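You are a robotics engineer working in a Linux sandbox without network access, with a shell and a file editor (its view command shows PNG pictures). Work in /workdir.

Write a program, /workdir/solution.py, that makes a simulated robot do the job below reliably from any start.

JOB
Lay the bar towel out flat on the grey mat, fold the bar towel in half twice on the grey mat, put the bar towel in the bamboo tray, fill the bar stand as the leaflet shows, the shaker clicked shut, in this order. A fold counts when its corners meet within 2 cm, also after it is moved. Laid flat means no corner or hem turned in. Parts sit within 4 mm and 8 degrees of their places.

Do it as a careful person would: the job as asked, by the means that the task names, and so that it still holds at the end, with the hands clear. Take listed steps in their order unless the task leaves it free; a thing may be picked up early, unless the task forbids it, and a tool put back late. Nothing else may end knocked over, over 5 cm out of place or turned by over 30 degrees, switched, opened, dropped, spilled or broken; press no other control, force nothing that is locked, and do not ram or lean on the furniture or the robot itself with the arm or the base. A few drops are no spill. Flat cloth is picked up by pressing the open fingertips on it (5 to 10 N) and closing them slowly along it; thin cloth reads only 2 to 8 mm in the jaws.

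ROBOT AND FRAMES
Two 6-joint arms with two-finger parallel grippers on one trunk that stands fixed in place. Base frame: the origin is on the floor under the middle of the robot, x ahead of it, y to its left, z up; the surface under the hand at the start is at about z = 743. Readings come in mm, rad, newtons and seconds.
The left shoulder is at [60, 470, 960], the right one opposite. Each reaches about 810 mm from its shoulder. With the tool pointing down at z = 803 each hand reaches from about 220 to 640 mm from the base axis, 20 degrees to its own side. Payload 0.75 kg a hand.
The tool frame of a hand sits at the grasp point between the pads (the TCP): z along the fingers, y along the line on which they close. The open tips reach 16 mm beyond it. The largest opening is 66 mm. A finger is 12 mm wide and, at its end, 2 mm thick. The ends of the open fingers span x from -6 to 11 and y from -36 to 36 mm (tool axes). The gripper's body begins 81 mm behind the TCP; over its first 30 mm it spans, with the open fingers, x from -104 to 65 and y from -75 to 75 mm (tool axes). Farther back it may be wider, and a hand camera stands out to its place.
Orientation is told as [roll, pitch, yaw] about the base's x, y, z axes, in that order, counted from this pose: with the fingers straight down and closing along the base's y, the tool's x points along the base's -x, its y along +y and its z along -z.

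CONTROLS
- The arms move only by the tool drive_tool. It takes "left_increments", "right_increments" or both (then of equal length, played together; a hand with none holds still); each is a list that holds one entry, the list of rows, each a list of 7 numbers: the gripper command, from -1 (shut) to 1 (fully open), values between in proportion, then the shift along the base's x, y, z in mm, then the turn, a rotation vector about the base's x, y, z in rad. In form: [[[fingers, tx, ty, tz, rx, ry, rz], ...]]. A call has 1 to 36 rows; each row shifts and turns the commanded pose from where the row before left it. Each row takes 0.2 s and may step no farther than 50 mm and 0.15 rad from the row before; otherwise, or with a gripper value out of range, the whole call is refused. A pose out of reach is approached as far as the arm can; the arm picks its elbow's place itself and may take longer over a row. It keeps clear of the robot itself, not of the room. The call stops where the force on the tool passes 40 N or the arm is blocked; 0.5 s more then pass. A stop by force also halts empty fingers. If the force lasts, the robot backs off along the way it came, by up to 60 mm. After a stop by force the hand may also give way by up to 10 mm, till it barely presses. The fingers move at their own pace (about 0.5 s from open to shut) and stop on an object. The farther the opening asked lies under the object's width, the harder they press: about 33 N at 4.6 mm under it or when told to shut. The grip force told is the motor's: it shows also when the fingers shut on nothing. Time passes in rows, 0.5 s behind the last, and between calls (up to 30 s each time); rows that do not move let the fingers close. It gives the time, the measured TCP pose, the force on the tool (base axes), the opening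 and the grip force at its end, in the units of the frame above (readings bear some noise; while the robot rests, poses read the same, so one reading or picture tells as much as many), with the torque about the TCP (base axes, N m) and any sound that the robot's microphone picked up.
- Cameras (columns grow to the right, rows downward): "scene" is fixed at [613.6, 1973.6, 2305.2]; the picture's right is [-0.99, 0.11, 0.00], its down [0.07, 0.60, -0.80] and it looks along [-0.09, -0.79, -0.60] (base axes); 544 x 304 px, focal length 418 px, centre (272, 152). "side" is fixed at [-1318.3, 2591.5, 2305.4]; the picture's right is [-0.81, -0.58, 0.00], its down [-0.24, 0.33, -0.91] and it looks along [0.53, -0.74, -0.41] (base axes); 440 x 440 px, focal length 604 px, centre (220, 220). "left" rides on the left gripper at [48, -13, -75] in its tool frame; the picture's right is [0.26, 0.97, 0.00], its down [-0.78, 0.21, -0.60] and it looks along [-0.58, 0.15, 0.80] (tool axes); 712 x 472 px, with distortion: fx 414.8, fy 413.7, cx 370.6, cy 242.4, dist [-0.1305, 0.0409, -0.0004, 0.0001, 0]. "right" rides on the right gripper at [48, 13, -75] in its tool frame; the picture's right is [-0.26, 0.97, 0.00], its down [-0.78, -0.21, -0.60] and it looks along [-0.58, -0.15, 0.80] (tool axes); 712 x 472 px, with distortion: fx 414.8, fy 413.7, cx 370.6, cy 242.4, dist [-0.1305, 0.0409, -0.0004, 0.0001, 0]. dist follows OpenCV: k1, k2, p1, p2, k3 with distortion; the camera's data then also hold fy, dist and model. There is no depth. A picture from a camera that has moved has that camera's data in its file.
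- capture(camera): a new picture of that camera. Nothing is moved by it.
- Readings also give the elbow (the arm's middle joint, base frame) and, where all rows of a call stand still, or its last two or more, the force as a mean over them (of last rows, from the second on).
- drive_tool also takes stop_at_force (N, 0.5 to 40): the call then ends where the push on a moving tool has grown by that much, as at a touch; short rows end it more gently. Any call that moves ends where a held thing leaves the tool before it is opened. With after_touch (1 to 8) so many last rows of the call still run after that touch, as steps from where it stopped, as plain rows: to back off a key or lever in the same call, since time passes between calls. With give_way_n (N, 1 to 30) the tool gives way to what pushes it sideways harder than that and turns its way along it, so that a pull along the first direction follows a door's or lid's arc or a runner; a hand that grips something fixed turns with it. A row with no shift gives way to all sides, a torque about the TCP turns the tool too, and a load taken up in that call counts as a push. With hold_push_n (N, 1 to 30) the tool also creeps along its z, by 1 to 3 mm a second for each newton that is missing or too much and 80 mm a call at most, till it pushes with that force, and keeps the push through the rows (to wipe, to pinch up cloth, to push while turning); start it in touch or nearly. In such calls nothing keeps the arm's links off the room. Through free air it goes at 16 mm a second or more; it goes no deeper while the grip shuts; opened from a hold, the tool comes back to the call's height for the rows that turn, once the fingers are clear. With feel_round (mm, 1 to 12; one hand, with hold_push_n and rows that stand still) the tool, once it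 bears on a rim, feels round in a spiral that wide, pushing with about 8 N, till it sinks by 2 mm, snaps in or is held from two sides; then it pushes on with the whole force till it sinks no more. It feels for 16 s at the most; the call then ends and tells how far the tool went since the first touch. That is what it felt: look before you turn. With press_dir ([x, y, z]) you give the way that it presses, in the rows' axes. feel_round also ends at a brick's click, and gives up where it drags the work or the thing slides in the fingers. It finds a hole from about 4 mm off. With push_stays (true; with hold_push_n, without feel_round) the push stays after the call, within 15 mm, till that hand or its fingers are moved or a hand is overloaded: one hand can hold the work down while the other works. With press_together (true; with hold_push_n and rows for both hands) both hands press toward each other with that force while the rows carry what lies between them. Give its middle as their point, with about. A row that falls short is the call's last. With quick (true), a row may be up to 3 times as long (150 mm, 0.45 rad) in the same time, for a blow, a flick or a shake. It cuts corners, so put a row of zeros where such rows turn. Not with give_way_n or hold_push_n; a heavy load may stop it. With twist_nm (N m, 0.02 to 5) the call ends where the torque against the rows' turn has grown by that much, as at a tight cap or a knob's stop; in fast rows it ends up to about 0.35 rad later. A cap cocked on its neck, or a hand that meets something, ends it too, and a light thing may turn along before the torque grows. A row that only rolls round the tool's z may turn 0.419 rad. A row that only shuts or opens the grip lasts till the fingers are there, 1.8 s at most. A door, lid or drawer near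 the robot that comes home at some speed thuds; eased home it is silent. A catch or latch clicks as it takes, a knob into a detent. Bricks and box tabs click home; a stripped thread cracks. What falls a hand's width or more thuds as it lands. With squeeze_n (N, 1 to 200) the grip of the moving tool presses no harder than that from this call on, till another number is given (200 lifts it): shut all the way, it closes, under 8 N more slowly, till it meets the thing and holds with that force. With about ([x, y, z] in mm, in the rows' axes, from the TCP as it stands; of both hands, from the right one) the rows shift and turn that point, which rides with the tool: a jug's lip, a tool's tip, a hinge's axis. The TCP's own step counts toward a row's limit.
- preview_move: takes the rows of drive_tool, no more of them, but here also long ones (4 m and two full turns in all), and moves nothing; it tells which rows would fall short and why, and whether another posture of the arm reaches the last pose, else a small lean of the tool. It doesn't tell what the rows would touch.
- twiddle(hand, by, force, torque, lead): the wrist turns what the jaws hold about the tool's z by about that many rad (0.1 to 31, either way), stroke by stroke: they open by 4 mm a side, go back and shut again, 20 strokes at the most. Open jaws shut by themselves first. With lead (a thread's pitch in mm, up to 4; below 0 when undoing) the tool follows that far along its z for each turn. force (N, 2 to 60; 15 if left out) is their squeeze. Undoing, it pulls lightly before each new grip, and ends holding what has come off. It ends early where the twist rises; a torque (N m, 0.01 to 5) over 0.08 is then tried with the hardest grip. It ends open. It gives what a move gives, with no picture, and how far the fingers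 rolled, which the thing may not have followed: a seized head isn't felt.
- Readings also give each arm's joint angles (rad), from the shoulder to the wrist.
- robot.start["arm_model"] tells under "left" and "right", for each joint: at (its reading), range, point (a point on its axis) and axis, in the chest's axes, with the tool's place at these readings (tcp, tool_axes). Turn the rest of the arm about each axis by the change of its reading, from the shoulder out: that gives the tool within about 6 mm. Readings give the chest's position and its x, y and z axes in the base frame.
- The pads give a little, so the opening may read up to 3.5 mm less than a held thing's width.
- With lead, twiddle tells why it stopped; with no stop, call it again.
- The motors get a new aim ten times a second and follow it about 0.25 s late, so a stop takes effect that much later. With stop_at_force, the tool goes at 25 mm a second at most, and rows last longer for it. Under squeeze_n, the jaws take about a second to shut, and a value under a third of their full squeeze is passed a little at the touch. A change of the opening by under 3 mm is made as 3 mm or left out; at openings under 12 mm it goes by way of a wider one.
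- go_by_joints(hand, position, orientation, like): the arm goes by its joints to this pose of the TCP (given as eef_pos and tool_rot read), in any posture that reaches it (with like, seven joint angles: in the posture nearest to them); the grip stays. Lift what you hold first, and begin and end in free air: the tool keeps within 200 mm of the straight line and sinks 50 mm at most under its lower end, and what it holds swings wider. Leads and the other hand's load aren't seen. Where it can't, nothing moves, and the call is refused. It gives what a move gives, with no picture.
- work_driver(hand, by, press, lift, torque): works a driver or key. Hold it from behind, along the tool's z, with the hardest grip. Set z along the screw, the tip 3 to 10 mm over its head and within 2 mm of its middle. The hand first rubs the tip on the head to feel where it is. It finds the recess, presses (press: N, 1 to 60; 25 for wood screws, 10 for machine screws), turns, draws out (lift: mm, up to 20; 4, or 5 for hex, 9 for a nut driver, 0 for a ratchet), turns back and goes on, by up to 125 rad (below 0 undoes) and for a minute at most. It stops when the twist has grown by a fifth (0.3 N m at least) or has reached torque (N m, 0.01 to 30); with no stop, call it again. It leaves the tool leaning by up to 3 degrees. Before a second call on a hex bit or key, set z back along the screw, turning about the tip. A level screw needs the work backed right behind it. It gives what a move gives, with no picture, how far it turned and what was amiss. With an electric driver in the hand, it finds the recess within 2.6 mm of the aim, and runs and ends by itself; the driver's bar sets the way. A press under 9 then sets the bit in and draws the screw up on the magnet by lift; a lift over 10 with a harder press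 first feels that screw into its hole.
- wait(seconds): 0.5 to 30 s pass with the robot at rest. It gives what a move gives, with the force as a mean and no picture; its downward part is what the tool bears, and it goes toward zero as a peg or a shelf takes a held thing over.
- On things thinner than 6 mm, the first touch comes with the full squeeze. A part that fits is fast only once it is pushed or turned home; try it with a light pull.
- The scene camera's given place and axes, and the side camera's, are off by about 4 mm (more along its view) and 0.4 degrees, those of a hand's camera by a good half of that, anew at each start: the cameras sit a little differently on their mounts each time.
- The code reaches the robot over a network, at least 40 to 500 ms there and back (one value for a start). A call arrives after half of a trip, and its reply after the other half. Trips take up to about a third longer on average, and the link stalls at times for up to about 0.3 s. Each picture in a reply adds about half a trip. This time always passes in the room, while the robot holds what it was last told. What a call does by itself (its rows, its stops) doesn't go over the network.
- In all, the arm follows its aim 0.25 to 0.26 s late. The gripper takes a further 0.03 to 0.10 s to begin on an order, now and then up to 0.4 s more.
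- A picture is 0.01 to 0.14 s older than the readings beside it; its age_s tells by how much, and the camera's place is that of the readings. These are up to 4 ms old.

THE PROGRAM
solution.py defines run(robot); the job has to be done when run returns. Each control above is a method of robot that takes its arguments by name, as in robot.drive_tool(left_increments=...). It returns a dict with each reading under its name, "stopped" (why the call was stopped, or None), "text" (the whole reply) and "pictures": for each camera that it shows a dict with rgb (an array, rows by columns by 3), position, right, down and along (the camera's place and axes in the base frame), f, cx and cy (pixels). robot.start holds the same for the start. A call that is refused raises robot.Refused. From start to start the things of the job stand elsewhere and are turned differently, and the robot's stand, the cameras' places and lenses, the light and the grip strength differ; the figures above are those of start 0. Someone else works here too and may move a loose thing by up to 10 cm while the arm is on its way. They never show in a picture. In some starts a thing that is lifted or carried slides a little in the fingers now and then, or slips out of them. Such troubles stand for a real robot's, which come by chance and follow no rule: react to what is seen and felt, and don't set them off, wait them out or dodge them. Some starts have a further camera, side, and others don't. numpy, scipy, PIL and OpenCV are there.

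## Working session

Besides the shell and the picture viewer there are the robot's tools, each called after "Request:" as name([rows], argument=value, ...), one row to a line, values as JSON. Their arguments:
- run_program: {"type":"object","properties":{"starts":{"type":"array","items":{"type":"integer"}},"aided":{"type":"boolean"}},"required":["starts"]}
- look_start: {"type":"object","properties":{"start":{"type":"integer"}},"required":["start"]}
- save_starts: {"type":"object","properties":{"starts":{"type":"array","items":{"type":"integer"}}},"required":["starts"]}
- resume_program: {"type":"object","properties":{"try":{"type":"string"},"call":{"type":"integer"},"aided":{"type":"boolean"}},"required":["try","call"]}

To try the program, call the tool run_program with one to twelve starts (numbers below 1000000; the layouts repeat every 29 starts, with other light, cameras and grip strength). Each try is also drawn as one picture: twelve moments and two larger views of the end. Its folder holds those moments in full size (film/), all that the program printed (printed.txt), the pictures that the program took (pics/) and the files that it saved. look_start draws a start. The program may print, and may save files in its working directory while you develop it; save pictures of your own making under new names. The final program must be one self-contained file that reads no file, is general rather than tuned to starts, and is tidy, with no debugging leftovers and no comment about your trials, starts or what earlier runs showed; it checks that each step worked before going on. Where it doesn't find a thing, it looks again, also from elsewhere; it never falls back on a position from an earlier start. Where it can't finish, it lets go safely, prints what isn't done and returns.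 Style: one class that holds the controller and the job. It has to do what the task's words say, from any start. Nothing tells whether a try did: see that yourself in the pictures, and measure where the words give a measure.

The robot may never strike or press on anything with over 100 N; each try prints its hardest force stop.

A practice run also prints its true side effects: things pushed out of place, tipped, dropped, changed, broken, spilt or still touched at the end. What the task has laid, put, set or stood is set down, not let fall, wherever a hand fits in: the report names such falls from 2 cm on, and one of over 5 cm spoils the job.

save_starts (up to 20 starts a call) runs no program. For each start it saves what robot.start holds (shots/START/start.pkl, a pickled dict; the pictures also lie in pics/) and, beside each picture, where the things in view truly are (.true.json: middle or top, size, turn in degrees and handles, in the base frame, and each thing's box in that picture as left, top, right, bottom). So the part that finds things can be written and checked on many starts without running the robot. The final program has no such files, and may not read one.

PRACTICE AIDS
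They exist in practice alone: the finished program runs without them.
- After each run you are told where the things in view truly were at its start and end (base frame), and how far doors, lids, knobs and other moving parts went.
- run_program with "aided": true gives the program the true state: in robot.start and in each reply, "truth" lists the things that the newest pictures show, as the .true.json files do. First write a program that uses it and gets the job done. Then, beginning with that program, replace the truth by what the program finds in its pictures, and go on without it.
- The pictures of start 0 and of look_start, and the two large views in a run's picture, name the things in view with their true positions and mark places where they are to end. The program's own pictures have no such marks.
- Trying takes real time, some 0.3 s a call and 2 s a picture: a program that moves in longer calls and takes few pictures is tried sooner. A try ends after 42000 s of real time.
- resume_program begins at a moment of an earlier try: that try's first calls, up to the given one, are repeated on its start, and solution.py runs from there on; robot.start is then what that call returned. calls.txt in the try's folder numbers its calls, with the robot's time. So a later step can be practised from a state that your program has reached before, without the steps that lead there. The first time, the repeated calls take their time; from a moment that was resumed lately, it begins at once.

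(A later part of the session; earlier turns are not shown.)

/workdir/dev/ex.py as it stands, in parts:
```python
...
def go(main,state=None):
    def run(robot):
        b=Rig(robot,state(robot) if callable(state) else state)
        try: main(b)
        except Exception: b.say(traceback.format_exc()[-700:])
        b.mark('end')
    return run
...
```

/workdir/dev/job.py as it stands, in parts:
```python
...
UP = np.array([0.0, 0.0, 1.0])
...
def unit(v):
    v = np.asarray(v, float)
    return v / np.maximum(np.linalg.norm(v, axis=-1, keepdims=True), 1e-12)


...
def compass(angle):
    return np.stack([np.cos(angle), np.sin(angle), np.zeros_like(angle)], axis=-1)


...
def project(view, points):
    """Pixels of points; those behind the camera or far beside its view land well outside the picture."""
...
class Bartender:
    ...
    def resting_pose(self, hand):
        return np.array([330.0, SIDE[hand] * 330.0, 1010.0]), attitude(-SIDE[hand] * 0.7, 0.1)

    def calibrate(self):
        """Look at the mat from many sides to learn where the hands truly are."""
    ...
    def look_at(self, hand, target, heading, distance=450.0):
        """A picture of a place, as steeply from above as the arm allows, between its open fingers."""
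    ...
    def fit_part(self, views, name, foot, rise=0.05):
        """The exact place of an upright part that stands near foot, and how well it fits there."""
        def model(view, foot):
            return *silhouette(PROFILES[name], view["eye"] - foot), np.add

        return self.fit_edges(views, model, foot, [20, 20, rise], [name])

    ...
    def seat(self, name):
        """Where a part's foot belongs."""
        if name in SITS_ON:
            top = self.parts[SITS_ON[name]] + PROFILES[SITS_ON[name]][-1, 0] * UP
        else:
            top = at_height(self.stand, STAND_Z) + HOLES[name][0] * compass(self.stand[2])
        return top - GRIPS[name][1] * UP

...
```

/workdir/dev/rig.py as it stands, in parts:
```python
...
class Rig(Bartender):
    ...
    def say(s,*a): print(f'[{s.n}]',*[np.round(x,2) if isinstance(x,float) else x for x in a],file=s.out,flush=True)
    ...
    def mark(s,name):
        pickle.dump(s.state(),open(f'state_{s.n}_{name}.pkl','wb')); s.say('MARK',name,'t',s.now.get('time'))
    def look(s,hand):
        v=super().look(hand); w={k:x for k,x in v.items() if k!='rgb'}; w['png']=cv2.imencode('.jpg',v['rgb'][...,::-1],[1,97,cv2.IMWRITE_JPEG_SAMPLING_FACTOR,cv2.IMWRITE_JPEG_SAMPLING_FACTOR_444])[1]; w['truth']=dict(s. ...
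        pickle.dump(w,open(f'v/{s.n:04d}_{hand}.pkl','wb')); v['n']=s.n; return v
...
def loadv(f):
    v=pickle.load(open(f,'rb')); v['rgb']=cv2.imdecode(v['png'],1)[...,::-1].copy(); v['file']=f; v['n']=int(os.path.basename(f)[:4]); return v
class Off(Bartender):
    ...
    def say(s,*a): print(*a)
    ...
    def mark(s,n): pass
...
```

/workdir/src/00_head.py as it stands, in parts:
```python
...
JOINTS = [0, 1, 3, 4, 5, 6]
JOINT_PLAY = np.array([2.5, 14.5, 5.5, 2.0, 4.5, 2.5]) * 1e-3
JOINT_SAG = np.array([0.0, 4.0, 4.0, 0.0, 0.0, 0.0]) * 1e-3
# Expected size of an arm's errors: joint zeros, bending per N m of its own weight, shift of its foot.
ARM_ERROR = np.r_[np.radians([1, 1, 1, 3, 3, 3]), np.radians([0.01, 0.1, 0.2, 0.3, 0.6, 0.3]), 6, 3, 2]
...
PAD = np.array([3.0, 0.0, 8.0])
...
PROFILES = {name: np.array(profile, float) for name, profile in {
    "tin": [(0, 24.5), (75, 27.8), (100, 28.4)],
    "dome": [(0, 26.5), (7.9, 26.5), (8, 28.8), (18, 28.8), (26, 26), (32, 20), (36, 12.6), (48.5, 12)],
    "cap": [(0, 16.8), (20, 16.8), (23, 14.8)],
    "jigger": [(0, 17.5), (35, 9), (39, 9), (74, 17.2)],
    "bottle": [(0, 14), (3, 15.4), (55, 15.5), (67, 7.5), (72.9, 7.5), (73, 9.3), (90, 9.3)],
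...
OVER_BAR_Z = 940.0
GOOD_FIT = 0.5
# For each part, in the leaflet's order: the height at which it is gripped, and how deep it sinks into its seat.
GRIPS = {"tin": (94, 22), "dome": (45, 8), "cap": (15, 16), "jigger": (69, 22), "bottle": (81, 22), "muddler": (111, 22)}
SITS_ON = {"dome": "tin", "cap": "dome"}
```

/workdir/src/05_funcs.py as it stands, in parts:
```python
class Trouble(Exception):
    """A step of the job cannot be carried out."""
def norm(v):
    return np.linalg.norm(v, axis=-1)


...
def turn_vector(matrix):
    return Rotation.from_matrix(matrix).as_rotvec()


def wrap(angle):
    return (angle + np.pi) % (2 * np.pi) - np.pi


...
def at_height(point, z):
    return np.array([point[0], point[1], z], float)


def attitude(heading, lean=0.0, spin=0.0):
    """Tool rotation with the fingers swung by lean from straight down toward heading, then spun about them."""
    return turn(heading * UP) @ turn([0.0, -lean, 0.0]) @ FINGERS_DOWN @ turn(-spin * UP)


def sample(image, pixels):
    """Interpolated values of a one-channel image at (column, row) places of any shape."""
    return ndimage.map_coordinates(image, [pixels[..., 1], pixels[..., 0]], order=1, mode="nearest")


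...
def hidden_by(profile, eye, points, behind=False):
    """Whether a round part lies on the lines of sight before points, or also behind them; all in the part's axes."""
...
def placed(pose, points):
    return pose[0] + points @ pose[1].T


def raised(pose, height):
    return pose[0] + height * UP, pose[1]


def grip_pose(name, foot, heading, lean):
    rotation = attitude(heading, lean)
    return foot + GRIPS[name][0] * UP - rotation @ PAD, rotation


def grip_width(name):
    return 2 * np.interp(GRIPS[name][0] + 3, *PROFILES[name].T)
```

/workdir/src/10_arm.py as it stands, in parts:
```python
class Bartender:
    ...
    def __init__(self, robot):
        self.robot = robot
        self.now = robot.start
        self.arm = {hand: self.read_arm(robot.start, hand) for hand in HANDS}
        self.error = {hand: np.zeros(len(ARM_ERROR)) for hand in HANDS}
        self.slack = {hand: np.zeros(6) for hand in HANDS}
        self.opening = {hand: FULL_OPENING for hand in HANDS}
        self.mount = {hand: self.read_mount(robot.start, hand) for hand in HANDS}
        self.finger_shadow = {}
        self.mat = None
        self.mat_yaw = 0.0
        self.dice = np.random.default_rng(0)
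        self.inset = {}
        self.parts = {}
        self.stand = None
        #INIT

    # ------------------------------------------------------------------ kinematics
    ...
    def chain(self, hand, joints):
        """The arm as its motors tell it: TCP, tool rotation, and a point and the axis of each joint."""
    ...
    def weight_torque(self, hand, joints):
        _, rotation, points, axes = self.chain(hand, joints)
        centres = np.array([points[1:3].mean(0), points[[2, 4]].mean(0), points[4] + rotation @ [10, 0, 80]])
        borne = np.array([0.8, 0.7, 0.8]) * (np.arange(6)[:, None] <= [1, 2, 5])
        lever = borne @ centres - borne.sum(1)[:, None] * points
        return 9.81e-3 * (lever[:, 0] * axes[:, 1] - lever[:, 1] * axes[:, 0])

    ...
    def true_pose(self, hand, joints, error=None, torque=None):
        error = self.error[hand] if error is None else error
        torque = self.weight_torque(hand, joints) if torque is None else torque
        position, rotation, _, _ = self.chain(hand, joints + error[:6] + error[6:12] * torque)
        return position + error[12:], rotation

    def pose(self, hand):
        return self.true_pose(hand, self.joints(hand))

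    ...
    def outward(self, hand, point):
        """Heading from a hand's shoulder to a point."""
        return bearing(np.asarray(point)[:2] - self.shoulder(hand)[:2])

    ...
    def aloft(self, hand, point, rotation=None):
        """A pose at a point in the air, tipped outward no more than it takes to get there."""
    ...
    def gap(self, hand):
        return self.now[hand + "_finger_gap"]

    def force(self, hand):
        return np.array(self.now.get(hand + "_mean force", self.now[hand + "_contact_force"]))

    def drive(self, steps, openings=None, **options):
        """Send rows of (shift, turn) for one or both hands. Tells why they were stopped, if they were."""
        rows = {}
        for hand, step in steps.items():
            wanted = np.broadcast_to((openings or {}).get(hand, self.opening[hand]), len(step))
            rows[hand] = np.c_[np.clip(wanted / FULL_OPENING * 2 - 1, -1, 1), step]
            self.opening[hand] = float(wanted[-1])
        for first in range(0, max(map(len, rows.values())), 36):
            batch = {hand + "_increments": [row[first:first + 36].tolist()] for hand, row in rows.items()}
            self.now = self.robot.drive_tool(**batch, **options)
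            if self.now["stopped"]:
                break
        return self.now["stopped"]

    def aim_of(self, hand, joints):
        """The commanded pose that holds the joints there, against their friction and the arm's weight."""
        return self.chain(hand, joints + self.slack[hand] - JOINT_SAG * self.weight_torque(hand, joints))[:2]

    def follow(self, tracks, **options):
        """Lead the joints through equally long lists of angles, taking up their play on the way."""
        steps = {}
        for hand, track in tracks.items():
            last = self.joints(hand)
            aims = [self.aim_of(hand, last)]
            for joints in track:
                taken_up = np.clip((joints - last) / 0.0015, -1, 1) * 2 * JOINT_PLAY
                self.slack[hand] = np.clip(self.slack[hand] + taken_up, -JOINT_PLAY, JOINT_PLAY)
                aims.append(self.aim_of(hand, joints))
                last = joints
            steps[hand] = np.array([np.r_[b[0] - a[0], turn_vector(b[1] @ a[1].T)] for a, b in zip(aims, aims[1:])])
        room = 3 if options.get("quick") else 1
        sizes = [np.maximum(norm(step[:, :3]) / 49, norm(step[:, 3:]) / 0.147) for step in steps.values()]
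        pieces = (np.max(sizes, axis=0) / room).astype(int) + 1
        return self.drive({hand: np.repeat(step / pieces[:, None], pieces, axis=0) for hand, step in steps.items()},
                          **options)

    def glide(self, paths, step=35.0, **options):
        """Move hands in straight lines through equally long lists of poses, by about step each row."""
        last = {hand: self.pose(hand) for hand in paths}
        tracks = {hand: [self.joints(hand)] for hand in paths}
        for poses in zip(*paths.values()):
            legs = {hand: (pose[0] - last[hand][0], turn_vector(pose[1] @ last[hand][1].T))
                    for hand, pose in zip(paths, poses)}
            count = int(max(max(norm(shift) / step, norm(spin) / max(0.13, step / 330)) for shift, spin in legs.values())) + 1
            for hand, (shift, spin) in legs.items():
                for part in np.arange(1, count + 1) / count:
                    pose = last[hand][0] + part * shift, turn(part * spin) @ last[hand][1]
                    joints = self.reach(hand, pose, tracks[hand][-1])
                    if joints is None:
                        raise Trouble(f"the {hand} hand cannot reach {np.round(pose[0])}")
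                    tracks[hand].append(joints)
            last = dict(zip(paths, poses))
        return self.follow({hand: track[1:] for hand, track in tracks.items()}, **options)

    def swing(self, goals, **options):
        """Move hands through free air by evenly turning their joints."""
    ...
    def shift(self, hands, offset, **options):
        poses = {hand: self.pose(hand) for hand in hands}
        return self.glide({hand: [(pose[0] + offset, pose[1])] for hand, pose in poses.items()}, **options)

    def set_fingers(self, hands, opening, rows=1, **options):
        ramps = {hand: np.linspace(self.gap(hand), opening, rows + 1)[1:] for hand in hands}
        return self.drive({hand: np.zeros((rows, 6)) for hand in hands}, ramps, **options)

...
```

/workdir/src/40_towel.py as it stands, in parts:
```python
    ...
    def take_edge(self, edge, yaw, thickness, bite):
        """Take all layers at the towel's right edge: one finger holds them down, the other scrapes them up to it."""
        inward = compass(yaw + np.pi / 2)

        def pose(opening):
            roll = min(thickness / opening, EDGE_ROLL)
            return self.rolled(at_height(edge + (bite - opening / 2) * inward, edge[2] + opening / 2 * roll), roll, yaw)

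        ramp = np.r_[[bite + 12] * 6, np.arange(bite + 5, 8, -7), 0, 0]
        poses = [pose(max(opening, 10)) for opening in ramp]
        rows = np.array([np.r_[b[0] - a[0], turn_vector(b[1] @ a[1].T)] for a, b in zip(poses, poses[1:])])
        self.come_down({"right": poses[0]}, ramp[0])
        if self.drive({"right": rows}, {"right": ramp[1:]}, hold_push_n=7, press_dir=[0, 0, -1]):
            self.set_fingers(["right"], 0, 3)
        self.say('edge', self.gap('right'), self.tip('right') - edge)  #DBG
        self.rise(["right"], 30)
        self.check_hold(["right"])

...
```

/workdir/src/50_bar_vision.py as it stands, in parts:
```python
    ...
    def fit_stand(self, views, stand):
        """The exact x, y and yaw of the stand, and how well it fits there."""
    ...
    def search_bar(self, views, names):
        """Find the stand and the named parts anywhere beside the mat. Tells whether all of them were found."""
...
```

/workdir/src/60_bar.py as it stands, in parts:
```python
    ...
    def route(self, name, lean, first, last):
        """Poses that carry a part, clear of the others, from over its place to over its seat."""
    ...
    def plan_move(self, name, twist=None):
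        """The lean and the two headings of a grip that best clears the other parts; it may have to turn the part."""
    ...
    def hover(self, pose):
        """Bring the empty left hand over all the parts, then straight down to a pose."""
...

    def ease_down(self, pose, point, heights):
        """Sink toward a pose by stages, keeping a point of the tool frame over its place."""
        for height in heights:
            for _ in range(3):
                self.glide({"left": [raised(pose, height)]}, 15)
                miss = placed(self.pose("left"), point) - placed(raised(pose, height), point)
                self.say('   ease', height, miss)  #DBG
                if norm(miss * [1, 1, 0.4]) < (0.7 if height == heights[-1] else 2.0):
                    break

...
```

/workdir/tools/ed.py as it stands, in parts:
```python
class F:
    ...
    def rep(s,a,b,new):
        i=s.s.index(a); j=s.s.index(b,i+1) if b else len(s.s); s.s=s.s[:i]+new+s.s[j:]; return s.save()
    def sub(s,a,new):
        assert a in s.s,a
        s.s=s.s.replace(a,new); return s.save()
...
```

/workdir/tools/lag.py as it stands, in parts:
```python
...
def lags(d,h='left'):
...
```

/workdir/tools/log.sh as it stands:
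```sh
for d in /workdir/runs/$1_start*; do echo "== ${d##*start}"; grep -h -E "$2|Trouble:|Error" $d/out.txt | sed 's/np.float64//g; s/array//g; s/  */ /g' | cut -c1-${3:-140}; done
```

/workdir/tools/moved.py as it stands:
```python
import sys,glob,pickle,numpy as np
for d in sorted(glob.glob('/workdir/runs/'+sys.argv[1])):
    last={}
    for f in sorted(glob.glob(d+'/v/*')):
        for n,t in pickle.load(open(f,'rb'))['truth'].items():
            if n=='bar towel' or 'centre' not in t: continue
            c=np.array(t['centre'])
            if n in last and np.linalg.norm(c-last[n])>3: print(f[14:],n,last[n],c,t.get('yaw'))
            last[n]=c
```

```bash
cd /workdir && python3 - <<'E'
import sys; sys.path[:0]=['/workdir/dev','/workdir/tools']
from lag import *
for s in (2,5):
    b,o=lags(f'runs/033_start{s}')
    q=np.array([np.array(x[4]['left_joint angles'])[JOINTS] for x in o]); c=np.array([x[2] for x in o]); dq=np.diff(q,axis=0,prepend=q[:1])
    T=[]
    for x in o:
        p,R,P,A=b.chain('left',x[1]); T.append(-((np.cross(p-P,x[4]['left_contact_force'])/1000+x[4]['left_wrist_torque'])*A).sum(1))
    T=np.array(T)
    for j in range(6):
        r=[]
        for B in range(4):
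            k=((np.arange(len(q))-2)//72==B); l=(c-q)[:,j]*1e3
            m=k&(np.abs(dq[:,j])>0.0035)&(np.abs(dq[:,j])<0.05); u,d=T[m&(dq[:,j]>0),j],T[m&(dq[:,j]<0),j]
            r.append(f'give {np.polyfit(T[k,j],l[k],1)[0]:5.1f} r{np.corrcoef(T[k,j],l[k])[0,1]:.2f} up {u.mean():.2f}~{u.std():.2f} dn {d.mean():.2f}~{d.std():.2f}')
        print(j,' | '.join(r))
E
```

```text
0 give   2.7 r0.34 up 0.24~0.19 dn -0.06~0.29 | give   4.4 r0.22 up 0.06~0.16 dn -0.04~0.13 | give  -0.1 r-0.02 up 0.51~0.36 dn -0.41~0.53 | give   3.5 r0.44 up 0.12~0.23 dn -0.09~0.18
1 give  -4.4 r-0.36 up -0.91~0.98 dn 0.97~0.11 | give   3.8 r0.15 up -0.01~0.48 dn -0.28~0.46 | give  -5.0 r-0.34 up -1.22~0.25 dn 0.73~0.13 | give   7.4 r0.38 up -0.17~0.65 dn -0.59~0.68
2 give   4.9 r0.83 up 2.20~0.39 dn -1.80~0.53 | give   6.7 r0.93 up 1.09~0.44 dn -1.34~0.36 | give   5.5 r0.88 up 1.95~0.81 dn -1.83~0.58 | give   5.9 r0.95 up 1.40~0.42 dn -1.42~0.41
3 give  -4.3 r-0.18 up 0.01~0.06 dn 0.03~0.10 | give   2.5 r0.11 up -0.05~0.07 dn 0.04~0.10 | give  -2.9 r-0.12 up -0.01~0.13 dn -0.10~0.12 | give  -7.5 r-0.30 up -0.04~0.06 dn 0.04~0.12
4 give  -2.4 r-0.58 up -1.01~0.61 dn 1.63~0.52 | give  -3.4 r-0.42 up -0.37~0.30 dn 0.27~0.30 | give  -3.2 r-0.72 up -1.14~0.64 dn 1.66~0.37 | give  -3.4 r-0.60 up -0.42~0.44 dn 0.59~0.44
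5 give  32.9 r0.25 up 0.01~0.01 dn -0.00~0.02 | give  29.0 r0.21 up 0.01~0.02 dn -0.01~0.03 | give  64.2 r0.36 up -0.00~0.02 dn -0.01~0.02 | give  22.0 r0.12 up 0.01~0.02 dn 0.01~0.02
0 give   1.7 r0.19 up 0.21~0.17 dn -0.01~0.22 | give   5.5 r0.34 up 0.11~0.19 dn -0.10~0.13 | give   0.9 r0.18 up -0.01~0.35 dn -0.20~0.59 | give   6.1 r0.42 up 0.03~0.27 dn -0.14~0.21
1 give  -9.9 r-0.57 up -1.13~0.20 dn 0.72~0.29 | give  12.0 r0.39 up 0.10~0.44 dn -0.36~0.37 | give  -4.7 r-0.29 up -0.65~0.77 dn 0.45~0.11 | give   4.5 r0.18 up -0.06~0.40 dn -0.35~0.51
2 give   3.5 r0.64 up 1.71~0.59 dn -1.91~0.63 | give   6.5 r0.88 up 1.01~0.45 dn -1.04~0.47 | give   4.8 r0.81 up 1.67~0.49 dn -1.65~0.56 | give   6.0 r0.90 up 1.19~0.44 dn -1.33~0.30
3 give  -2.0 r-0.11 up 0.04~0.08 dn 0.07~0.08 | give   2.7 r0.12 up 0.01~0.07 dn -0.01~0.12 | give  -2.3 r-0.11 up 0.01~0.13 dn -0.01~0.10 | give  -2.9 r-0.09 up 0.00~0.09 dn -0.01~0.05
4 give  -2.1 r-0.50 up -1.40~0.51 dn 1.19~0.83 | give  -1.8 r-0.20 up -0.11~0.41 dn 0.19~0.29 | give  -3.5 r-0.71 up -1.16~0.50 dn 1.19~0.62 | give  -4.8 r-0.61 up -0.60~0.33 dn 0.49~0.30
5 give   2.9 r0.02 up 0.00~0.02 dn -0.01~0.02 | give  -5.7 r-0.04 up -0.01~0.01 dn -0.00~0.02 | give  40.9 r0.31 up 0.00~0.02 dn -0.00~0.02 | give  13.4 r0.09 up 0.00~0.02 dn 0.01~0.01
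```

```bash
cd /workdir && cat > tools/lab.py <<'E'
import sys; sys.path[:0]=['/workdir/dev','/workdir/tools']
from rig import *; from mont import mont
rows=[]
for s,ns in ((2,(168,170,172,174)),(9,(176,178,180,182))):
    d=f'runs/032_start{s}'; b=Off(glob.glob(d+'/state_*_heldjigger.pkl')[0]); b.parts['jigger']=b.seat('jigger')
    for n in ns:
        v=loadv(f'{d}/v/{n:04d}_left.pkl'); f,q=b.fit_part([v],'bottle',b.parts['bottle']); print(b.off('bottle',f),q)
        a=np.radians(b.tr('bottle')['yaw']-90+np.arange(-180,180,0.5))+b.mat_yaw
        P=f+15.5*compass(a)[None]+np.arange(60,0,-0.6)[:,None,None]*UP
        im=cv2.remap(v['rgb'],project(v,P).astype(np.float32),None,cv2.INTER_LINEAR)*((unit(v['eye']-P)*compass(a)).sum(2)>0.05)[...,None]
        im=(255*(im/255)**0.6).astype(np.uint8); im[:6,[360-124,360,360+124]]=255
        c=project(v,f+45*UP).astype(int); crop=cv2.getRectSubPix(v['rgb'],(140,140),tuple(map(float,c)))[::-1,::-1]
        rows.append(np.hstack([cv2.resize(crop,(100,100)),im])[...,::-1])
cv2.imwrite('view/a.jpg',np.vstack(rows))
E
python3 tools/lab.py
```

```text
[-0.9 -0.1  0. ] 0.9569717143261051
[-1.6  0.5  0. ] 0.8555506689166428
[-1.3  0.7  0. ] 0.9613883916348779
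[-0.4  0.7  0. ] 0.890605029457481
[-1.3 -0.3  0. ] 0.9231673012618379
[-1.7 -0.1  0. ] 0.9643233665422175
[-1.4 -0.1  0. ] 0.9500084280081279
[-1.3 -0.2  0. ] 0.9099182033397323
```

View /workdir/view/a.jpg

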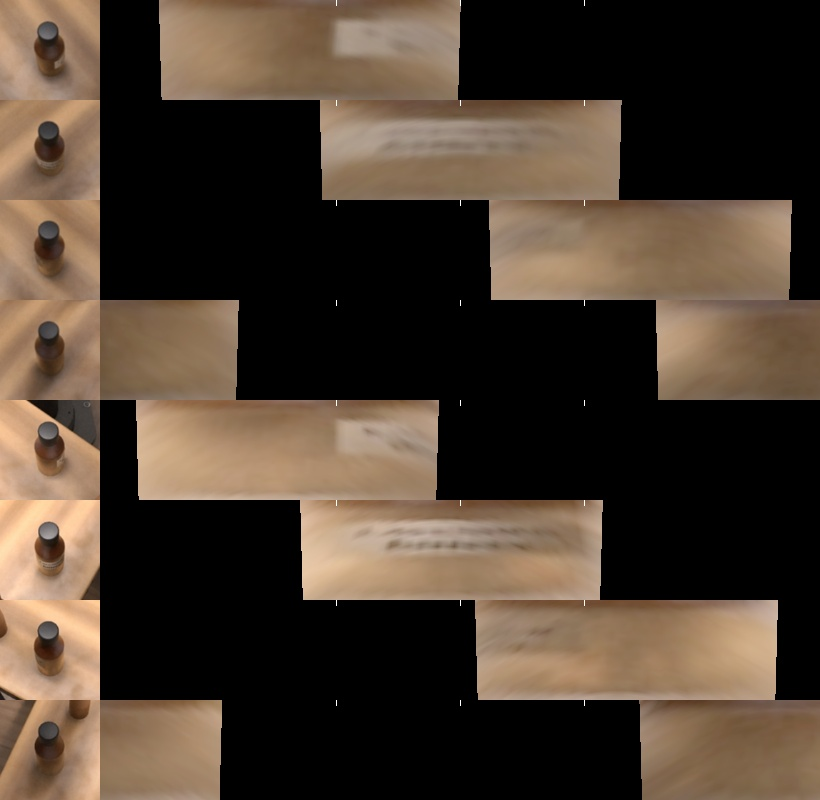

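```bash
cd /workdir && python3 - <<'E'
import sys; sys.path.insert(0,'tools')
from ed import F
f=F('00_head.py')
f.rep('JOINT_PLAY =','# Expected size','''# How far each joint trails its command: by friction, and for each N m of load by more friction and by yielding.
JOINT_PLAY = np.array([2.7, 7.0, 2.0, 2.6, 4.2, 2.4]) * 1e-3
LOAD_PLAY = 1.8e-3
JOINT_GIVE = np.array([8.0, 4.5, 5.5, 12.0, 12.0, 0.0]) * 1e-3
''')
f.sub('"cap": (15, 16)','"cap": (15, 13.5)')
f.sub('GOOD_FIT = 0.5\n','GOOD_FIT = 0.5\nLABEL_DEGREES = 125\n')
f=F('10_arm.py')
f.rep('        rows = {}\n        for hand, step in steps','        for hand, step in steps','        rows, before = {}, {hand: self.joints(hand) for hand in steps}\n')
f.sub('''                break
        return self.now["stopped"]
''','''                break
        for hand, joints in before.items():
            moved = self.joints(hand) - joints
            self.slack[hand] = np.where(np.abs(moved) > 0.008, np.sign(moved), self.slack[hand])
        return self.now["stopped"]
''')
f.sub('''            self.now = self.robot.drive_tool(**batch, **options)
''','''            self.now = self.robot.drive_tool(**batch, **options)
            self.clicks += any(sound in str(self.now.get("heard")) for sound in ("snap", "click"))
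''')
f.sub('        self.stand = None\n','        self.stand = None\n        self.clicks = 0\n')
f.rep('    def aim_of(','        room = 3','''    def aim_of(self, hand, joints, slack):
        """The commanded pose that holds the joints there, against their friction and the arm's weight."""
        torque = self.weight_torque(hand, joints)
        return self.chain(hand, joints + slack * (JOINT_PLAY + LOAD_PLAY * np.abs(torque)) - JOINT_GIVE * torque)[:2]

    def follow(self, tracks, **options):
        """Lead the joints through equally long lists of angles, taking up their play on the way."""
        steps, slack = {}, dict(self.slack)
        for hand, track in tracks.items():
            last = self.joints(hand)
            aims = [self.aim_of(hand, last, slack[hand])]
            for joints in track:
                slack[hand] = np.clip(slack[hand] + (joints - last) * 4 / JOINT_PLAY, -1, 1)
                aims.append(self.aim_of(hand, joints, slack[hand]))
                last = joints
            steps[hand] = increments(aims)
''')
f.rep('        room = 3','    def glide','''        sizes = [np.maximum(norm(step[:, :3]) / 49, norm(step[:, 3:]) / 0.147) for step in steps.values()]
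        pieces = np.max(sizes, axis=0).astype(int) + 1
        stopped = self.drive({hand: np.repeat(step / pieces[:, None], pieces, axis=0) for hand, step in steps.items()},
                             **options)
        self.slack = slack
        return stopped

''')
f=F('40_towel.py')
f.sub('rows = np.array([np.r_[b[0] - a[0], turn_vector(b[1] @ a[1].T)] for a, b in zip(poses, poses[1:])])\n','rows = increments(poses)\n')
f=F('05_funcs.py')
f.sub('def sample(','''def increments(poses):
    """Rows of shift and turn that lead through poses."""
    return np.array([np.r_[b[0] - a[0], turn_vector(b[1] @ a[1].T)] for a, b in zip(poses, poses[1:])])


def sample(''')
f=F('60_bar.py')
f.rep('    def ease_down(',None,'')
E
cat >> src/50_bar_vision.py <<'E'

    def see_label(self, views):
        """The heading of the bottle's label, a patch that is bluer than the glass below it."""
        out = compass(np.radians(np.arange(360)))
        total, weight = np.zeros((2, 360)), 0.02
        for view in views:
            foot = self.fit_part([view], "bottle", self.parts["bottle"])[0]
            points = foot + 15.5 * out + np.r_[8:23:2, 30:45:2][:, None, None] * UP
            pixels = project(view, points)
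            blue = sample(np.log((view["rgb"][..., 2] + 10.0) / (view["rgb"][..., 0] + 10.0)), pixels)
            seen = np.maximum((unit((view["eye"] - foot) * [1, 1, 0]) * out).sum(1) - 0.4, 0)
            seen *= sample(view["cues"][..., 4], pixels).min(0)
            for name in ("muddler", "tin", "dome"):
                seen *= ~hidden_by(PROFILES[name], view["eye"] - self.parts[name], points[8] - self.parts[name])
            contrast = blue[8:].mean(0) - blue[:8].mean(0)
            total += seen * np.array([contrast, ndimage.gaussian_filter1d(contrast, 4, order=1, mode="wrap")])
            weight += seen
        contrast, slope = total / weight
        sides = np.roll(slope, LABEL_DEGREES // 2) - np.roll(slope, -(LABEL_DEGREES // 2))
        return np.radians((ndimage.uniform_filter1d(contrast, LABEL_DEGREES, mode="wrap") + 3 * sides).argmax())
E
cat >> src/60_bar.py <<'E'
    def levers(self, point):
        """How a point of the left tool moves with each joint."""
        position, rotation, points, axes = self.chain("left", self.joints("left"))
        return np.cross(axes, position + rotation @ point - points)

    def centre(self, point, target, within):
        """Bring a point of the left tool over a target by waist and wrist, which have the least play."""
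        for _ in range(5):
            miss = (target - placed(self.pose("left"), point))[:2]
            self.say('   ease', -miss, (placed(self.pose("left"), point) - target)[2])  #DBG
            if norm(miss) < within:
                return
            levers = self.levers(point)[:, :2].T * [1, 0, 0, 0, 1, 0]
            self.follow({"left": [self.joints("left") + np.linalg.pinv(levers) @ (0.8 * miss)]})

    def sink_to(self, point, target, rotation):
        """Sink by stages till a point of the left tool is at a target."""
        for height, within in ((28, 4.0), (12, 2.0), (0, 0.6)):
            self.glide({"left": [(target + height * UP - rotation @ point, rotation)]}, 8 + height)
            self.centre(point, target, within)

    def take_part(self, name, lean, heading):
        """Grip a part after a last look at it. Tells where its foot is in the tool frame."""
        self.hover(raised(grip_pose(name, self.parts[name], heading, lean), 55))
        foot, quality = self.fit_part([self.look("left")], name, self.parts[name])
        self.say('last look', name, foot - self.parts[name], quality, self.off(name, foot))  #DBG
        self.parts[name] = foot
        self.opening["left"] = grip_width(name) + 16
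        self.sink_to(PAD, foot + GRIPS[name][0] * UP, attitude(heading, lean))
        self.set_fingers(["left"], grip_width(name) - 10, 5)
        self.say('grip', self.gap('left'), grip_width(name))  #DBG
        position, rotation = self.pose("left")
        held = (foot - position) @ rotation
        return held - [0, (held + GRIPS[name][0] * rotation[2])[1], 0]

    def lower(self, held, seat):
        """Lower a held part straight down till it rests on something. Tells how high its foot is over its seat."""
        height, pressure = (placed(self.pose("left"), held) - seat)[2], 0.0
        while pressure < 4.5 and height > -8:
            self.shift(["left"], -4 * UP)
            sunk = height - (placed(self.pose("left"), held) - seat)[2]
            height, pressure = height - sunk, max(0.0, pressure + 3 - sunk)
            self.say('   lower', placed(self.pose("left"), held) - seat, self.force('left'))  #DBG
            if pressure < 1:
                self.centre(held, seat, 1.2)
        return height

    def insert(self, name, held, rotation):
        """Set a held part into its seat; where it meets the rim, lift it and try a little aside."""
        seat, depth = self.seat(name), GRIPS[name][1]
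        for n in range(14):
            aim = seat + 1.4 * np.sqrt(n) * compass(2.4 * n)
            self.sink_to(held, aim + (depth + 5) * UP, rotation)
            self.look('left'); self.say('over', self.off(name, placed(self.pose("left"), held)), self.tr(name).get('tilt'))  #DBG
            height = self.lower(held, aim)
            self.say('height', n, height)  #DBG
            if height < 0.7 * depth:
                return
        raise Trouble(f"the {name} does not go into its place")

    def press(self, point, force):
        """Press straight down with a point of the left tool, and let up again."""
        joints, bend = self.joints("left"), -force * self.levers(point)[:, 2] / 1000 * (JOINT_GIVE + LOAD_PLAY)
        self.follow({"left": [joints + part * bend for part in (0.2, 0.4, 0.6, 0.8, 1, 1)]})
        self.say('press', force, placed(self.pose('left'), point) - placed(self.true_pose('left', joints), point), (self.joints('left') - joints) * 1e3, self.now['left_contact_force'], self.clicks)  #DBG
        self.follow({"left": [self.joints("left") - part * bend for part in (0.3, 0.6, 0.9)]})

    def label_turn(self):
        """Look at the bottle from all round. Tells how far to turn it for its label to face the stand's front."""
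        views = []
        for aside in (-2.3, -0.9, 0.9, 2.3):
            heading = self.outward("left", self.parts["bottle"]) + aside
            self.hover(self.aloft("left", at_height(self.parts["bottle"] - 150 * compass(heading), OVER_BAR_Z),
                                  attitude(heading, 0.25)))
            views.append(self.look("left"))
        self.say('label', np.degrees(wrap(self.see_label(views) - b_yaw(self))))  #DBG
        return wrap(self.stand[2] - np.pi / 2 - self.see_label(views))
E
sed -i "s/b_yaw(self)/self.mat_yaw - np.radians(self.tr('bottle')['yaw'] - 90)/; s/self.see_label(views) - self.mat_yaw - np/self.see_label(views) - self.mat_yaw - np/" src/60_bar.py
python3 tools/build.py; python3 - <<'E'
import sys; sys.path[:0]=['/workdir/dev','/workdir/tools']
from rig import *
for s,ns in ((2,(168,170,172,174)),(9,(176,178,180,182))):
    d=f'runs/032_start{s}'; b=Off(glob.glob(d+'/state_*_heldjigger.pkl')[0]); b.parts['jigger']=b.seat('jigger')
    print(np.degrees(wrap(b.see_label([loadv(f'{d}/v/{n:04d}_left.pkl') for n in ns])-b.mat_yaw-np.radians(b.tr('bottle')['yaw']-90))))
E
cat > solution.py <<'E'
import sys; sys.path.insert(0,'/workdir/dev')
from ex import *
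L='left'
def main(b):
    b.calibrate(); b.mark('cal'); b.swing({'right':b.resting_pose('right')})
    vs=[b.look_at(L,np.array([x,y,770.]),h,440) for x,y,h in ((380,330,0.9),(380,400,-0.6),(540,350,0),(450,300,-1.3))]
    b.search_bar(vs,list(PROFILES)); b.mark('seen')
    for name in GRIPS:
        lean,h0,h1=b.plan_move(name,b.label_turn() if name=='bottle' else None)
        b.hover(b.aloft(L,*raised(grip_pose(name,b.seat(name),h1,lean),50))); v=b.look(L)
        if name in SITS_ON:
            base=SITS_ON[name]; f,q=b.fit_part([v],base,b.parts[base]); b.say('base',f-b.parts[base],q,b.off(base,f)); b.parts[base]=f
        else:
            s0=b.seat(name); b.stand,q=b.fit_stand([v],b.stand); b.say('stand',b.seat(name)-s0,q)
        held=b.take_part(name,lean,h0); b.mark('held'+name)
        b.glide({L:b.route(name,lean,h0,h1)})
        b.insert(name,held,attitude(h1,lean)); seat=b.seat(name)
        if name in SITS_ON:
            for F in (12,24): b.press(held,F)
        b.parts[name]=at_height(placed(b.pose(L),held),seat[2])
        b.set_fingers([L],grip_width(name)+16,3)
        b.shift([L],40*UP); b.look(L); b.say('left at',b.off(name,seat),b.tr(name).get('tilt'),b.tr(name)['yaw']-b.tr('stand')['yaw'])
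    b.hover(b.resting_pose(L))
run=go(main)
E
```

```text
-1.7760865566551187
0.07134578906675837
```

Request:
run_program(starts=[9,8,19,1], aided=true)

```text
start 9: the program ran to its end; ended at 598 s after 453 calls; force stops 1, the hardest at 50 N; side effects: none; picture: runs/034_start9/film.png
truly, at the start (base frame, mm): bar towel middle [655.0, -443.0, 762.0], its own corners [[687.0, -516.0, 741.0], [755.0, -463.0, 749.0], [722.0, -380.0, 741.0], [576.0, -517.0, 741.0]], 20% lying open; grey mat top [456.0, -30.0, 743.0], turned -90.0 degrees; towel tray top [390.0, -433.0, 746.0], turned -93.0 degrees; bamboo bar stand middle [623.0, 327.0, 755.0], turned -71.0 degrees; gold shaker tin middle [477.0, 483.0, 790.0], turned 171.0 degrees; gold jigger middle [407.0, 300.0, 777.0], turned -139.0 degrees; small bitters bottle middle [298.0, 330.0, 785.0], turned -141.0 degrees; wooden muddler middle [306.0, 410.0, 802.0], turned -61.0 degrees; gold strainer dome middle [427.0, 388.0, 764.0], turned 90.0 degrees; gold shaker cap middle [484.0, 257.0, 751.0], turned 93.0 degrees; bamboo tray middle [390.0, -433.0, 751.0], turned -93.0 degrees
truly, at the end (base frame, mm): bar towel middle [655.0, -443.0, 762.0], its own corners [[687.0, -516.0, 741.0], [755.0, -463.0, 749.0], [722.0, -380.0, 741.0], [576.0, -517.0, 741.0]], 20% lying open; grey mat top [456.0, -30.0, 743.0], turned -90.0 degrees; towel tray top [390.0, -433.0, 746.0], turned -93.0 degrees; bamboo bar stand middle [628.0, 328.0, 755.0], turned -73.0 degrees; gold shaker tin middle [515.0, 380.0, 767.0], turned 65.0 degrees; gold jigger middle [628.0, 336.0, 785.0], turned -38.0 degrees; small bitters bottle middle [300.0, 333.0, 785.0], turned -148.0 degrees; wooden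 muddler middle [598.0, 203.0, 752.0], turned 79.0 degrees; gold strainer dome middle [456.0, 411.0, 771.0], turned 61.0 degrees; bamboo tray middle [390.0, -433.0, 751.0], turned -93.0 degrees

start 8: the program ran to its end; ended at 340 s after 237 calls; force stops 0; side effects: bs bitters is still touched; picture: runs/034_start8/film.png
truly, at the start (base frame, mm): bar towel middle [627.0, -422.0, 761.0], its own corners [[629.0, -484.0, 741.0], [732.0, -465.0, 750.0], [615.0, -340.0, 744.0], [592.0, -467.0, 741.0]], 18% lying open; grey mat top [456.0, -30.0, 743.0], turned -90.0 degrees; towel tray top [404.0, -452.0, 746.0], turned -91.0 degrees; bamboo bar stand middle [592.0, 238.0, 755.0], turned -8.0 degrees; gold shaker tin middle [385.0, 305.0, 790.0], turned -3.0 degrees; gold jigger middle [288.0, 280.0, 777.0], turned 5.0 degrees; small bitters bottle middle [445.0, 404.0, 785.0], turned -172.0 degrees; wooden muddler middle [355.0, 376.0, 802.0], turned -86.0 degrees; gold strainer dome middle [325.0, 478.0, 764.0], turned 13.0 degrees; gold shaker cap middle [478.0, 338.0, 751.0], turned 125.0 degrees; bamboo tray middle [404.0, -452.0, 751.0], turned -91.0 degrees
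truly, at the end (base frame, mm): bar towel middle [627.0, -422.0, 761.0], its own corners [[629.0, -484.0, 741.0], [732.0, -465.0, 750.0], [615.0, -340.0, 744.0], [592.0, -467.0, 741.0]], 18% lying open; grey mat top [456.0, -30.0, 743.0], turned -90.0 degrees; towel tray top [404.0, -452.0, 746.0], turned -91.0 degrees; bamboo bar stand middle [592.0, 238.0, 755.0], turned -8.0 degrees; gold shaker tin middle [519.0, 248.0, 798.0], turned 0.0 degrees; gold jigger middle [583.0, 239.0, 785.0], turned 67.0 degrees; small bitters bottle middle [639.0, 231.0, 907.0], turned -6.0 degrees; wooden muddler middle [355.0, 376.0, 802.0], turned -86.0 degrees; gold strainer dome middle [403.0, 466.0, 764.0], turned 13.0 degrees; gold shaker cap middle [515.0, 248.0, 769.0], turned 95.0 degrees; leaflet middle [822.0, 319.0, 873.0], turned -90.0 degrees; bamboo tray middle [404.0, -452.0, 751.0], turned -91.0 degrees

start 19: the program ran to its end; ended at 402 s after 342 calls; force stops 1, the hardest at 43 N; side effects: none; picture: runs/034_start19/film.png
truly, at the start (base frame, mm): bar towel middle [646.0, -349.0, 764.0], its own corners [[657.0, -407.0, 744.0], [748.0, -371.0, 746.0], [688.0, -294.0, 768.0], [567.0, -416.0, 741.0]], 17% lying open; grey mat top [456.0, -30.0, 743.0], turned -90.0 degrees; towel tray top [398.0, -415.0, 746.0], turned -88.0 degrees; bamboo bar stand middle [569.0, 314.0, 755.0], turned 117.0 degrees; gold shaker tin middle [406.0, 412.0, 790.0], turned 36.0 degrees; gold jigger middle [331.0, 254.0, 777.0], turned 169.0 degrees; small bitters bottle middle [531.0, 510.0, 785.0], turned -176.0 degrees; wooden muddler middle [314.0, 373.0, 802.0], turned -67.0 degrees; gold strainer dome middle [424.0, 258.0, 764.0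], turned -106.0 degrees; gold shaker cap middle [333.0, 317.0, 751.0], turned -151.0 degrees; bamboo tray middle [398.0, -415.0, 751.0], turned -88.0 degrees
truly, at the end (base frame, mm): bar towel middle [646.0, -349.0, 764.0], its own corners [[657.0, -407.0, 744.0], [748.0, -371.0, 746.0], [688.0, -294.0, 768.0], [567.0, -416.0, 741.0]], 17% lying open; grey mat top [456.0, -30.0, 743.0], turned -90.0 degrees; towel tray top [398.0, -415.0, 746.0], turned -88.0 degrees; bamboo bar stand middle [574.0, 311.0, 755.0], turned 120.0 degrees; gold shaker tin middle [641.0, 159.0, 767.0], turned -5.0 degrees; gold jigger middle [579.0, 304.0, 785.0], turned 166.0 degrees; small bitters bottle middle [553.0, 350.0, 793.0], turned 117.0 degrees; wooden muddler middle [530.0, 389.0, 810.0], turned -56.0 degrees; gold strainer dome middle [636.0, 92.0, 771.0], turned 178.0 degrees; gold shaker cap middle [602.0, 247.0, 759.0], turned 163.0 degrees; bamboo tray middle [398.0, -415.0, 751.0], turned -88.0 degrees

start 1: the program ran to its end; ended at 385 s after 311 calls; force stops 1, the hardest at 45 N; side effects: none; picture: runs/034_start1/film.png
truly, at the start (base frame, mm): bar towel middle [650.0, -393.0, 761.0], its own corners [[687.0, -448.0, 741.0], [747.0, -376.0, 745.0], [728.0, -349.0, 749.0], [567.0, -476.0, 741.0]], 19% lying open; grey mat top [456.0, -30.0, 743.0], turned -90.0 degrees; towel tray top [389.0, -443.0, 746.0], turned -94.0 degrees; bamboo bar stand middle [540.0, 317.0, 755.0], turned -4.0 degrees; gold shaker tin middle [551.0, 453.0, 790.0], turned -63.0 degrees; gold jigger middle [271.0, 284.0, 777.0], turned -27.0 degrees; small bitters bottle middle [371.0, 284.0, 785.0], turned 106.0 degrees; wooden muddler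 middle [351.0, 413.0, 802.0], turned -104.0 degrees; gold strainer dome middle [380.0, 490.0, 764.0], turned -163.0 degrees; gold shaker cap middle [298.0, 353.0, 751.0], turned 153.0 degrees; bamboo tray middle [389.0, -443.0, 751.0], turned -94.0 degrees
truly, at the end (base frame, mm): bar towel middle [650.0, -393.0, 761.0], its own corners [[687.0, -448.0, 741.0], [747.0, -376.0, 745.0], [728.0, -349.0, 749.0], [567.0, -476.0, 741.0]], 19% lying open; grey mat top [456.0, -30.0, 743.0], turned -90.0 degrees; towel tray top [389.0, -443.0, 746.0], turned -94.0 degrees; bamboo bar stand middle [550.0, 313.0, 755.0], turned -3.0 degrees; gold shaker tin middle [413.0, 306.0, 787.0], turned -103.0 degrees; gold jigger middle [559.0, 294.0, 781.0], turned -149.0 degrees; small bitters bottle middle [595.0, 310.0, 793.0], turned 0.0 degrees; wooden muddler middle [639.0, 309.0, 810.0], turned -115.0 degrees; gold strainer dome middle [360.0, 339.0, 765.0], turned 54.0 degrees; gold shaker cap middle [478.0, 313.0, 759.0], turned 85.0 degrees; bamboo tray middle [389.0, -443.0, 751.0], turned -94.0 degrees
```

```bash
cd /workdir && bash tools/log.sh 034 'plan|over|height|press|left at|label' 130; python3 tools/moved.py '034*' | wc -l
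```

```text
== 1
[62] plan tin 28.0 [ 0. 0. 340.]
[81] over [ 0.7 -0.4 0.7] 0
[98] height 0 0.77
[101] left at [ 0.4 -0.3 0. ] 0 -76.0
[101] plan dome 27.96 [ 0. 20. 340.]
[119] over [0.8 0.1 0.3] 0
[124] height 0 0.65
[125] press 12 [-3.7 1.9 -3.8] [-1.2 0.9 12.4 -0.2 -2.7 7.7] [1.4, 0.4, 26.9] 1
[127] press 24 [-0.3 0.1 -0.1] [ 0.5 -2.2 3.8 -1. -3.5 -2.2] [-1.3, -0.2, 5.4] 1
[131] left at [105.9 -17. 99.2] 110 58.0
[131] plan cap 27.32 [ 0. 280. 340.]
[150] over [ 1.9 0.3 -1.3] 1
[166] height 0 -10.25
[167] press 12 [ -7.9 3.9 -20. ] [ 0.6 34.7 16.8 -6.3 -3.7 3. ] [0.3, 1.0, 2.9] 1
[169] press 24 [-21.2 9.1 -39.7] [ 0.5 64.5 44.8 -8.3 -3.5 2.8] [0.0, -0.4, 1.6] 1
[173] left at [ 12.7 0.8 127.5] 180 88.0
[173] plan jigger 18.59 [ 22.9 320. 180. ]
[200] over [ 1.6 -1. -2.9] 2
[205] height 0 13.39
[208] left at [-23.6 20.9 4. ] 82 -146.0
[224] label -2.17
[224] plan bottle 25.46 [ 0. 458.3 350. ]
[246] over [ 2.3 -0.2 -1.8] 1
[258] height 0 -1.97
[261] left at [-0.6 0. 0. ] 0 3.0
[261] plan muddler 26.4 [ 11.5 350. 340. ]
[284] over [ 2. -0.6 -1.9] 2
[305] height 0 -1.52
[308] left at [ 1.6 -1.8 -0.5] 0 -112.0
== 19
[62] plan tin 27.2 [ 5.7 350. 340. ]
[80] over [ 0.3 -1.1 0.5] 1
[94] height 0 0.32
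[97] left at [-0.9 -0.4 0. ] 0 -90.0
[97] plan dome 26.4 [ 11.5 330. 340. ]
[122] over [-0.3 -0.2 1. ] 1
[125] height 0 2.55
[126] press 12 [-3.3 1.6 -1.8] [-0.1 2.5 -0.2 -0.5 13.8 -2.5] [-2.7, -0.2, 23.0] 1
[128] press 24 [-1.3 1.1 0.2] [-3.1 -1.8 2.1 5.9 5. -8.1] [-1.5, 0.4, 3.7] 1
[132] left at [-40.6 155.8 94.3] 87 59.0
[132] plan cap 15.99 [ 40.1 190. 340. ]
[155] over [-0.6 -0.1 1.1] 1
[164] height 0 -10.26
[165] press 12 [-20.6 7.7 -46.7] [ 2.6 50. 34. -5.9 26.8 9.4] [-1.2, 1.5, 0.7] 1
[167] press 24 [-40.7 18. -85.3] [-1.1 94.5 68.6 1.5 36.3 2.6] [-0.1, -0.9, 1.0] 1
[171] left at [ 33.1 -3.4 127.5] 180 44.0
[171] plan jigger 27.84 [ 0. 320. 310.]
[193] over [1. 0.4 1.7] 1
[207] height 0 -0.1
[210] left at [-0.6 0.1 0. ] 0 47.0
[226] label 0.19
[226] plan bottle 27.83 [ 0. 384.8 320. ]
[251] over [ 0.2 -0.6 -0.6] 1
[254] height 0 19.65
[263] over [-1.1 -0.1 -0.6] 2
[265] height 1 20.96
[273] over [-0.4 0.2 -0.4] 2
[275] height 2 21.16
[279] over [ 0.2 -0.3 -0.8] 2
[284] height 3 21.02
[293] over [-0.8 -0.3 -0.3] 1
[303] height 4 -0.76
[306] left at [ 1.3 -0.9 0. ] 0 -3.0
[306] plan muddler 28.0 [ 0. 340. 350.]
[326] over [-1. -0.5 -0.4] 0
[336] height 0 0.58
[339] left at [ 0.1 -0.8 -0.5] 0 -176.0
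== 8
[62] plan tin 28.0 [ 0. 330. 330.]
[84] over [-0.2 -0.5 1.1] 1
[92] height 0 1.04
[95] left at [ 0.3 -0.5 0. ] 0 5.0
[95] plan dome 28.0 [ 0. 0. 330.]
[119] over [ 111.9 -219.7 106.9] 0
[125] height 0 -9.1
[126] press 12 [ -7.7 4.2 -24.4] [-0.6 40.8 11.6 -0.7 -3.4 -0.3] [1.5, -0.9, 2.4] 0
[128] press 24 [-19.5 10.1 -47.1] [ -0.6 65. 49.4 -1. -18.3 0.1] [0.2, 0.2, 7.5] 0
[132] left at [ 112.4 -219.8 100.3] 0 21.0
[132] plan cap 22.18 [ 40.1 20. 330. ]
[152] over [ 2. -2.8 -0.9] 1
[164] height 0 -9.56
[165] press 12 [ -9.7 4.2 -18.1] [ -0.5 20. 18.3 -2. 10.8 -11.2] [1.0, 1.3, 12.8] 0
[167] press 24 [-14.2 8.3 -18.8] [ -4.2 9.2 35.7 -3.6 12.4 -17.3] [3.4, 1.9, 33.6] 0
[171] left at [ 0.1 6. 117.5] 89 103.0
[171] plan jigger 14.07 [ 5.7 320. 30. ]
[193] over [0.1 0.3 2.7] 1
[204] height 0 -0.41
[207] left at [0.8 1.9 0. ] 0 75.0
[223] label -1.16
[223] plan bottle 21.83 [ 17.2 -165.8 0. ]
 self.glide({"left": [(target + height * UP - rotation @ point, rotation)]}, 8 + height)
job.Trouble: the left hand cannot reach [649. 225. 890.]
== 9
[62] plan tin 28.0 [ 0. 0. 350.]
[84] over [0. 0.7 0.6] 0
[95] height 0 0.63
[98] left at [-0.2 1. 0. ] 0 231.0
[98] plan dome 28.0 [ 0. 350. 350.]
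[120] over [-0.2 -1. 1.2] 1
[122] height 0 3.46
[123] press 12 [-1.3 0.5 -2.4] [ -1.5 -8.9 24.7 2. -17.7 0.4] [7.0, -0.9, 27.1] 1
[125] press 24 [-1.8 0.2 -0.9] [ 1. -9.1 20. -2. -10.9 -0.9] [-5.2, 0.7, -1.5] 1
[129] left at [145.6 -15.1 93.2] 87 134.0
[129] plan cap 27.2 [ 5.7 330. 350. ]
[152] over [-0.3 -0.7 1. ] 1
[158] height 0 -10.35
[159] press 12 [-12.3 1.6 -31.3] [ 0.1 43.3 23.2 -0.6 5.4 -1.8] [2.4, -1.1, 1.3] 1
[161] press 24 [-26.3 5.5 -61.9] [-3.6 89.1 43.2 -0.6 13.7 -1.4] [1.7, -0.1, 1.2] 1
[165] left at [ 2.5 -3.9 127.5] 0 186.0
[165] plan jigger 23.74 [ 22.9 330. 70. ]
[187] over [-1. 0.4 -0. ] 2
[189] height 0 21.44
[196] over [ 1. 0.6 -0.6] 0
[210] height 1 -1.08
[213] left at [-0.1 0. 0. ] 0 35.0
[229] label -2.0
[229] plan bottle 25.17 [ 11.5 260.6 330. ]
[249] over [341.2 -48.1 28.7] 0
[265] height 0 -8.41
[268] left at [341.7 -48. 8. ] 0 -75.0
[268] plan muddler 24.8 [ 22.9 350. 340. ]
[296] over [ 0.5 -0.5 -1.1] 1
[298] height 0 21.61
[306] over [-0.3 -0.1 -1.7] 2
[311] height 1 20.86
[315] over [-1.1 -0.3 -1.5] 2
[318] height 2 21.1
[328] over [-0.7 -0.1 -2. ] 2
[330] height 3 20.8
[339] over [-0.6 -0.3 -2.1] 1
[342] height 4 20.83
[349] over [-0.4 -0.9 -2.5] 1
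[355] height 5 20.53
[361] over [-1. -0.2 -3.2] 2
[370] height 6 19.5
[381] over [-2.1 1.7 -3.6] 4
[384] height 7 19.48
[393] over [-2.2 1. -2.8] 3
[403] height 8 18.07
[409] over [-3.2 -0.4 -5.7] 5
[415] height 9 17.41
[425] over [-2.3 -0.6 -5.1] 3
[428] height 10 17.64
[437] over [-4. 1.1 -6.3] 5
[447] height 11 14.26
[450] left at [58.6 43.5 55.5] 93 153.0
65
```

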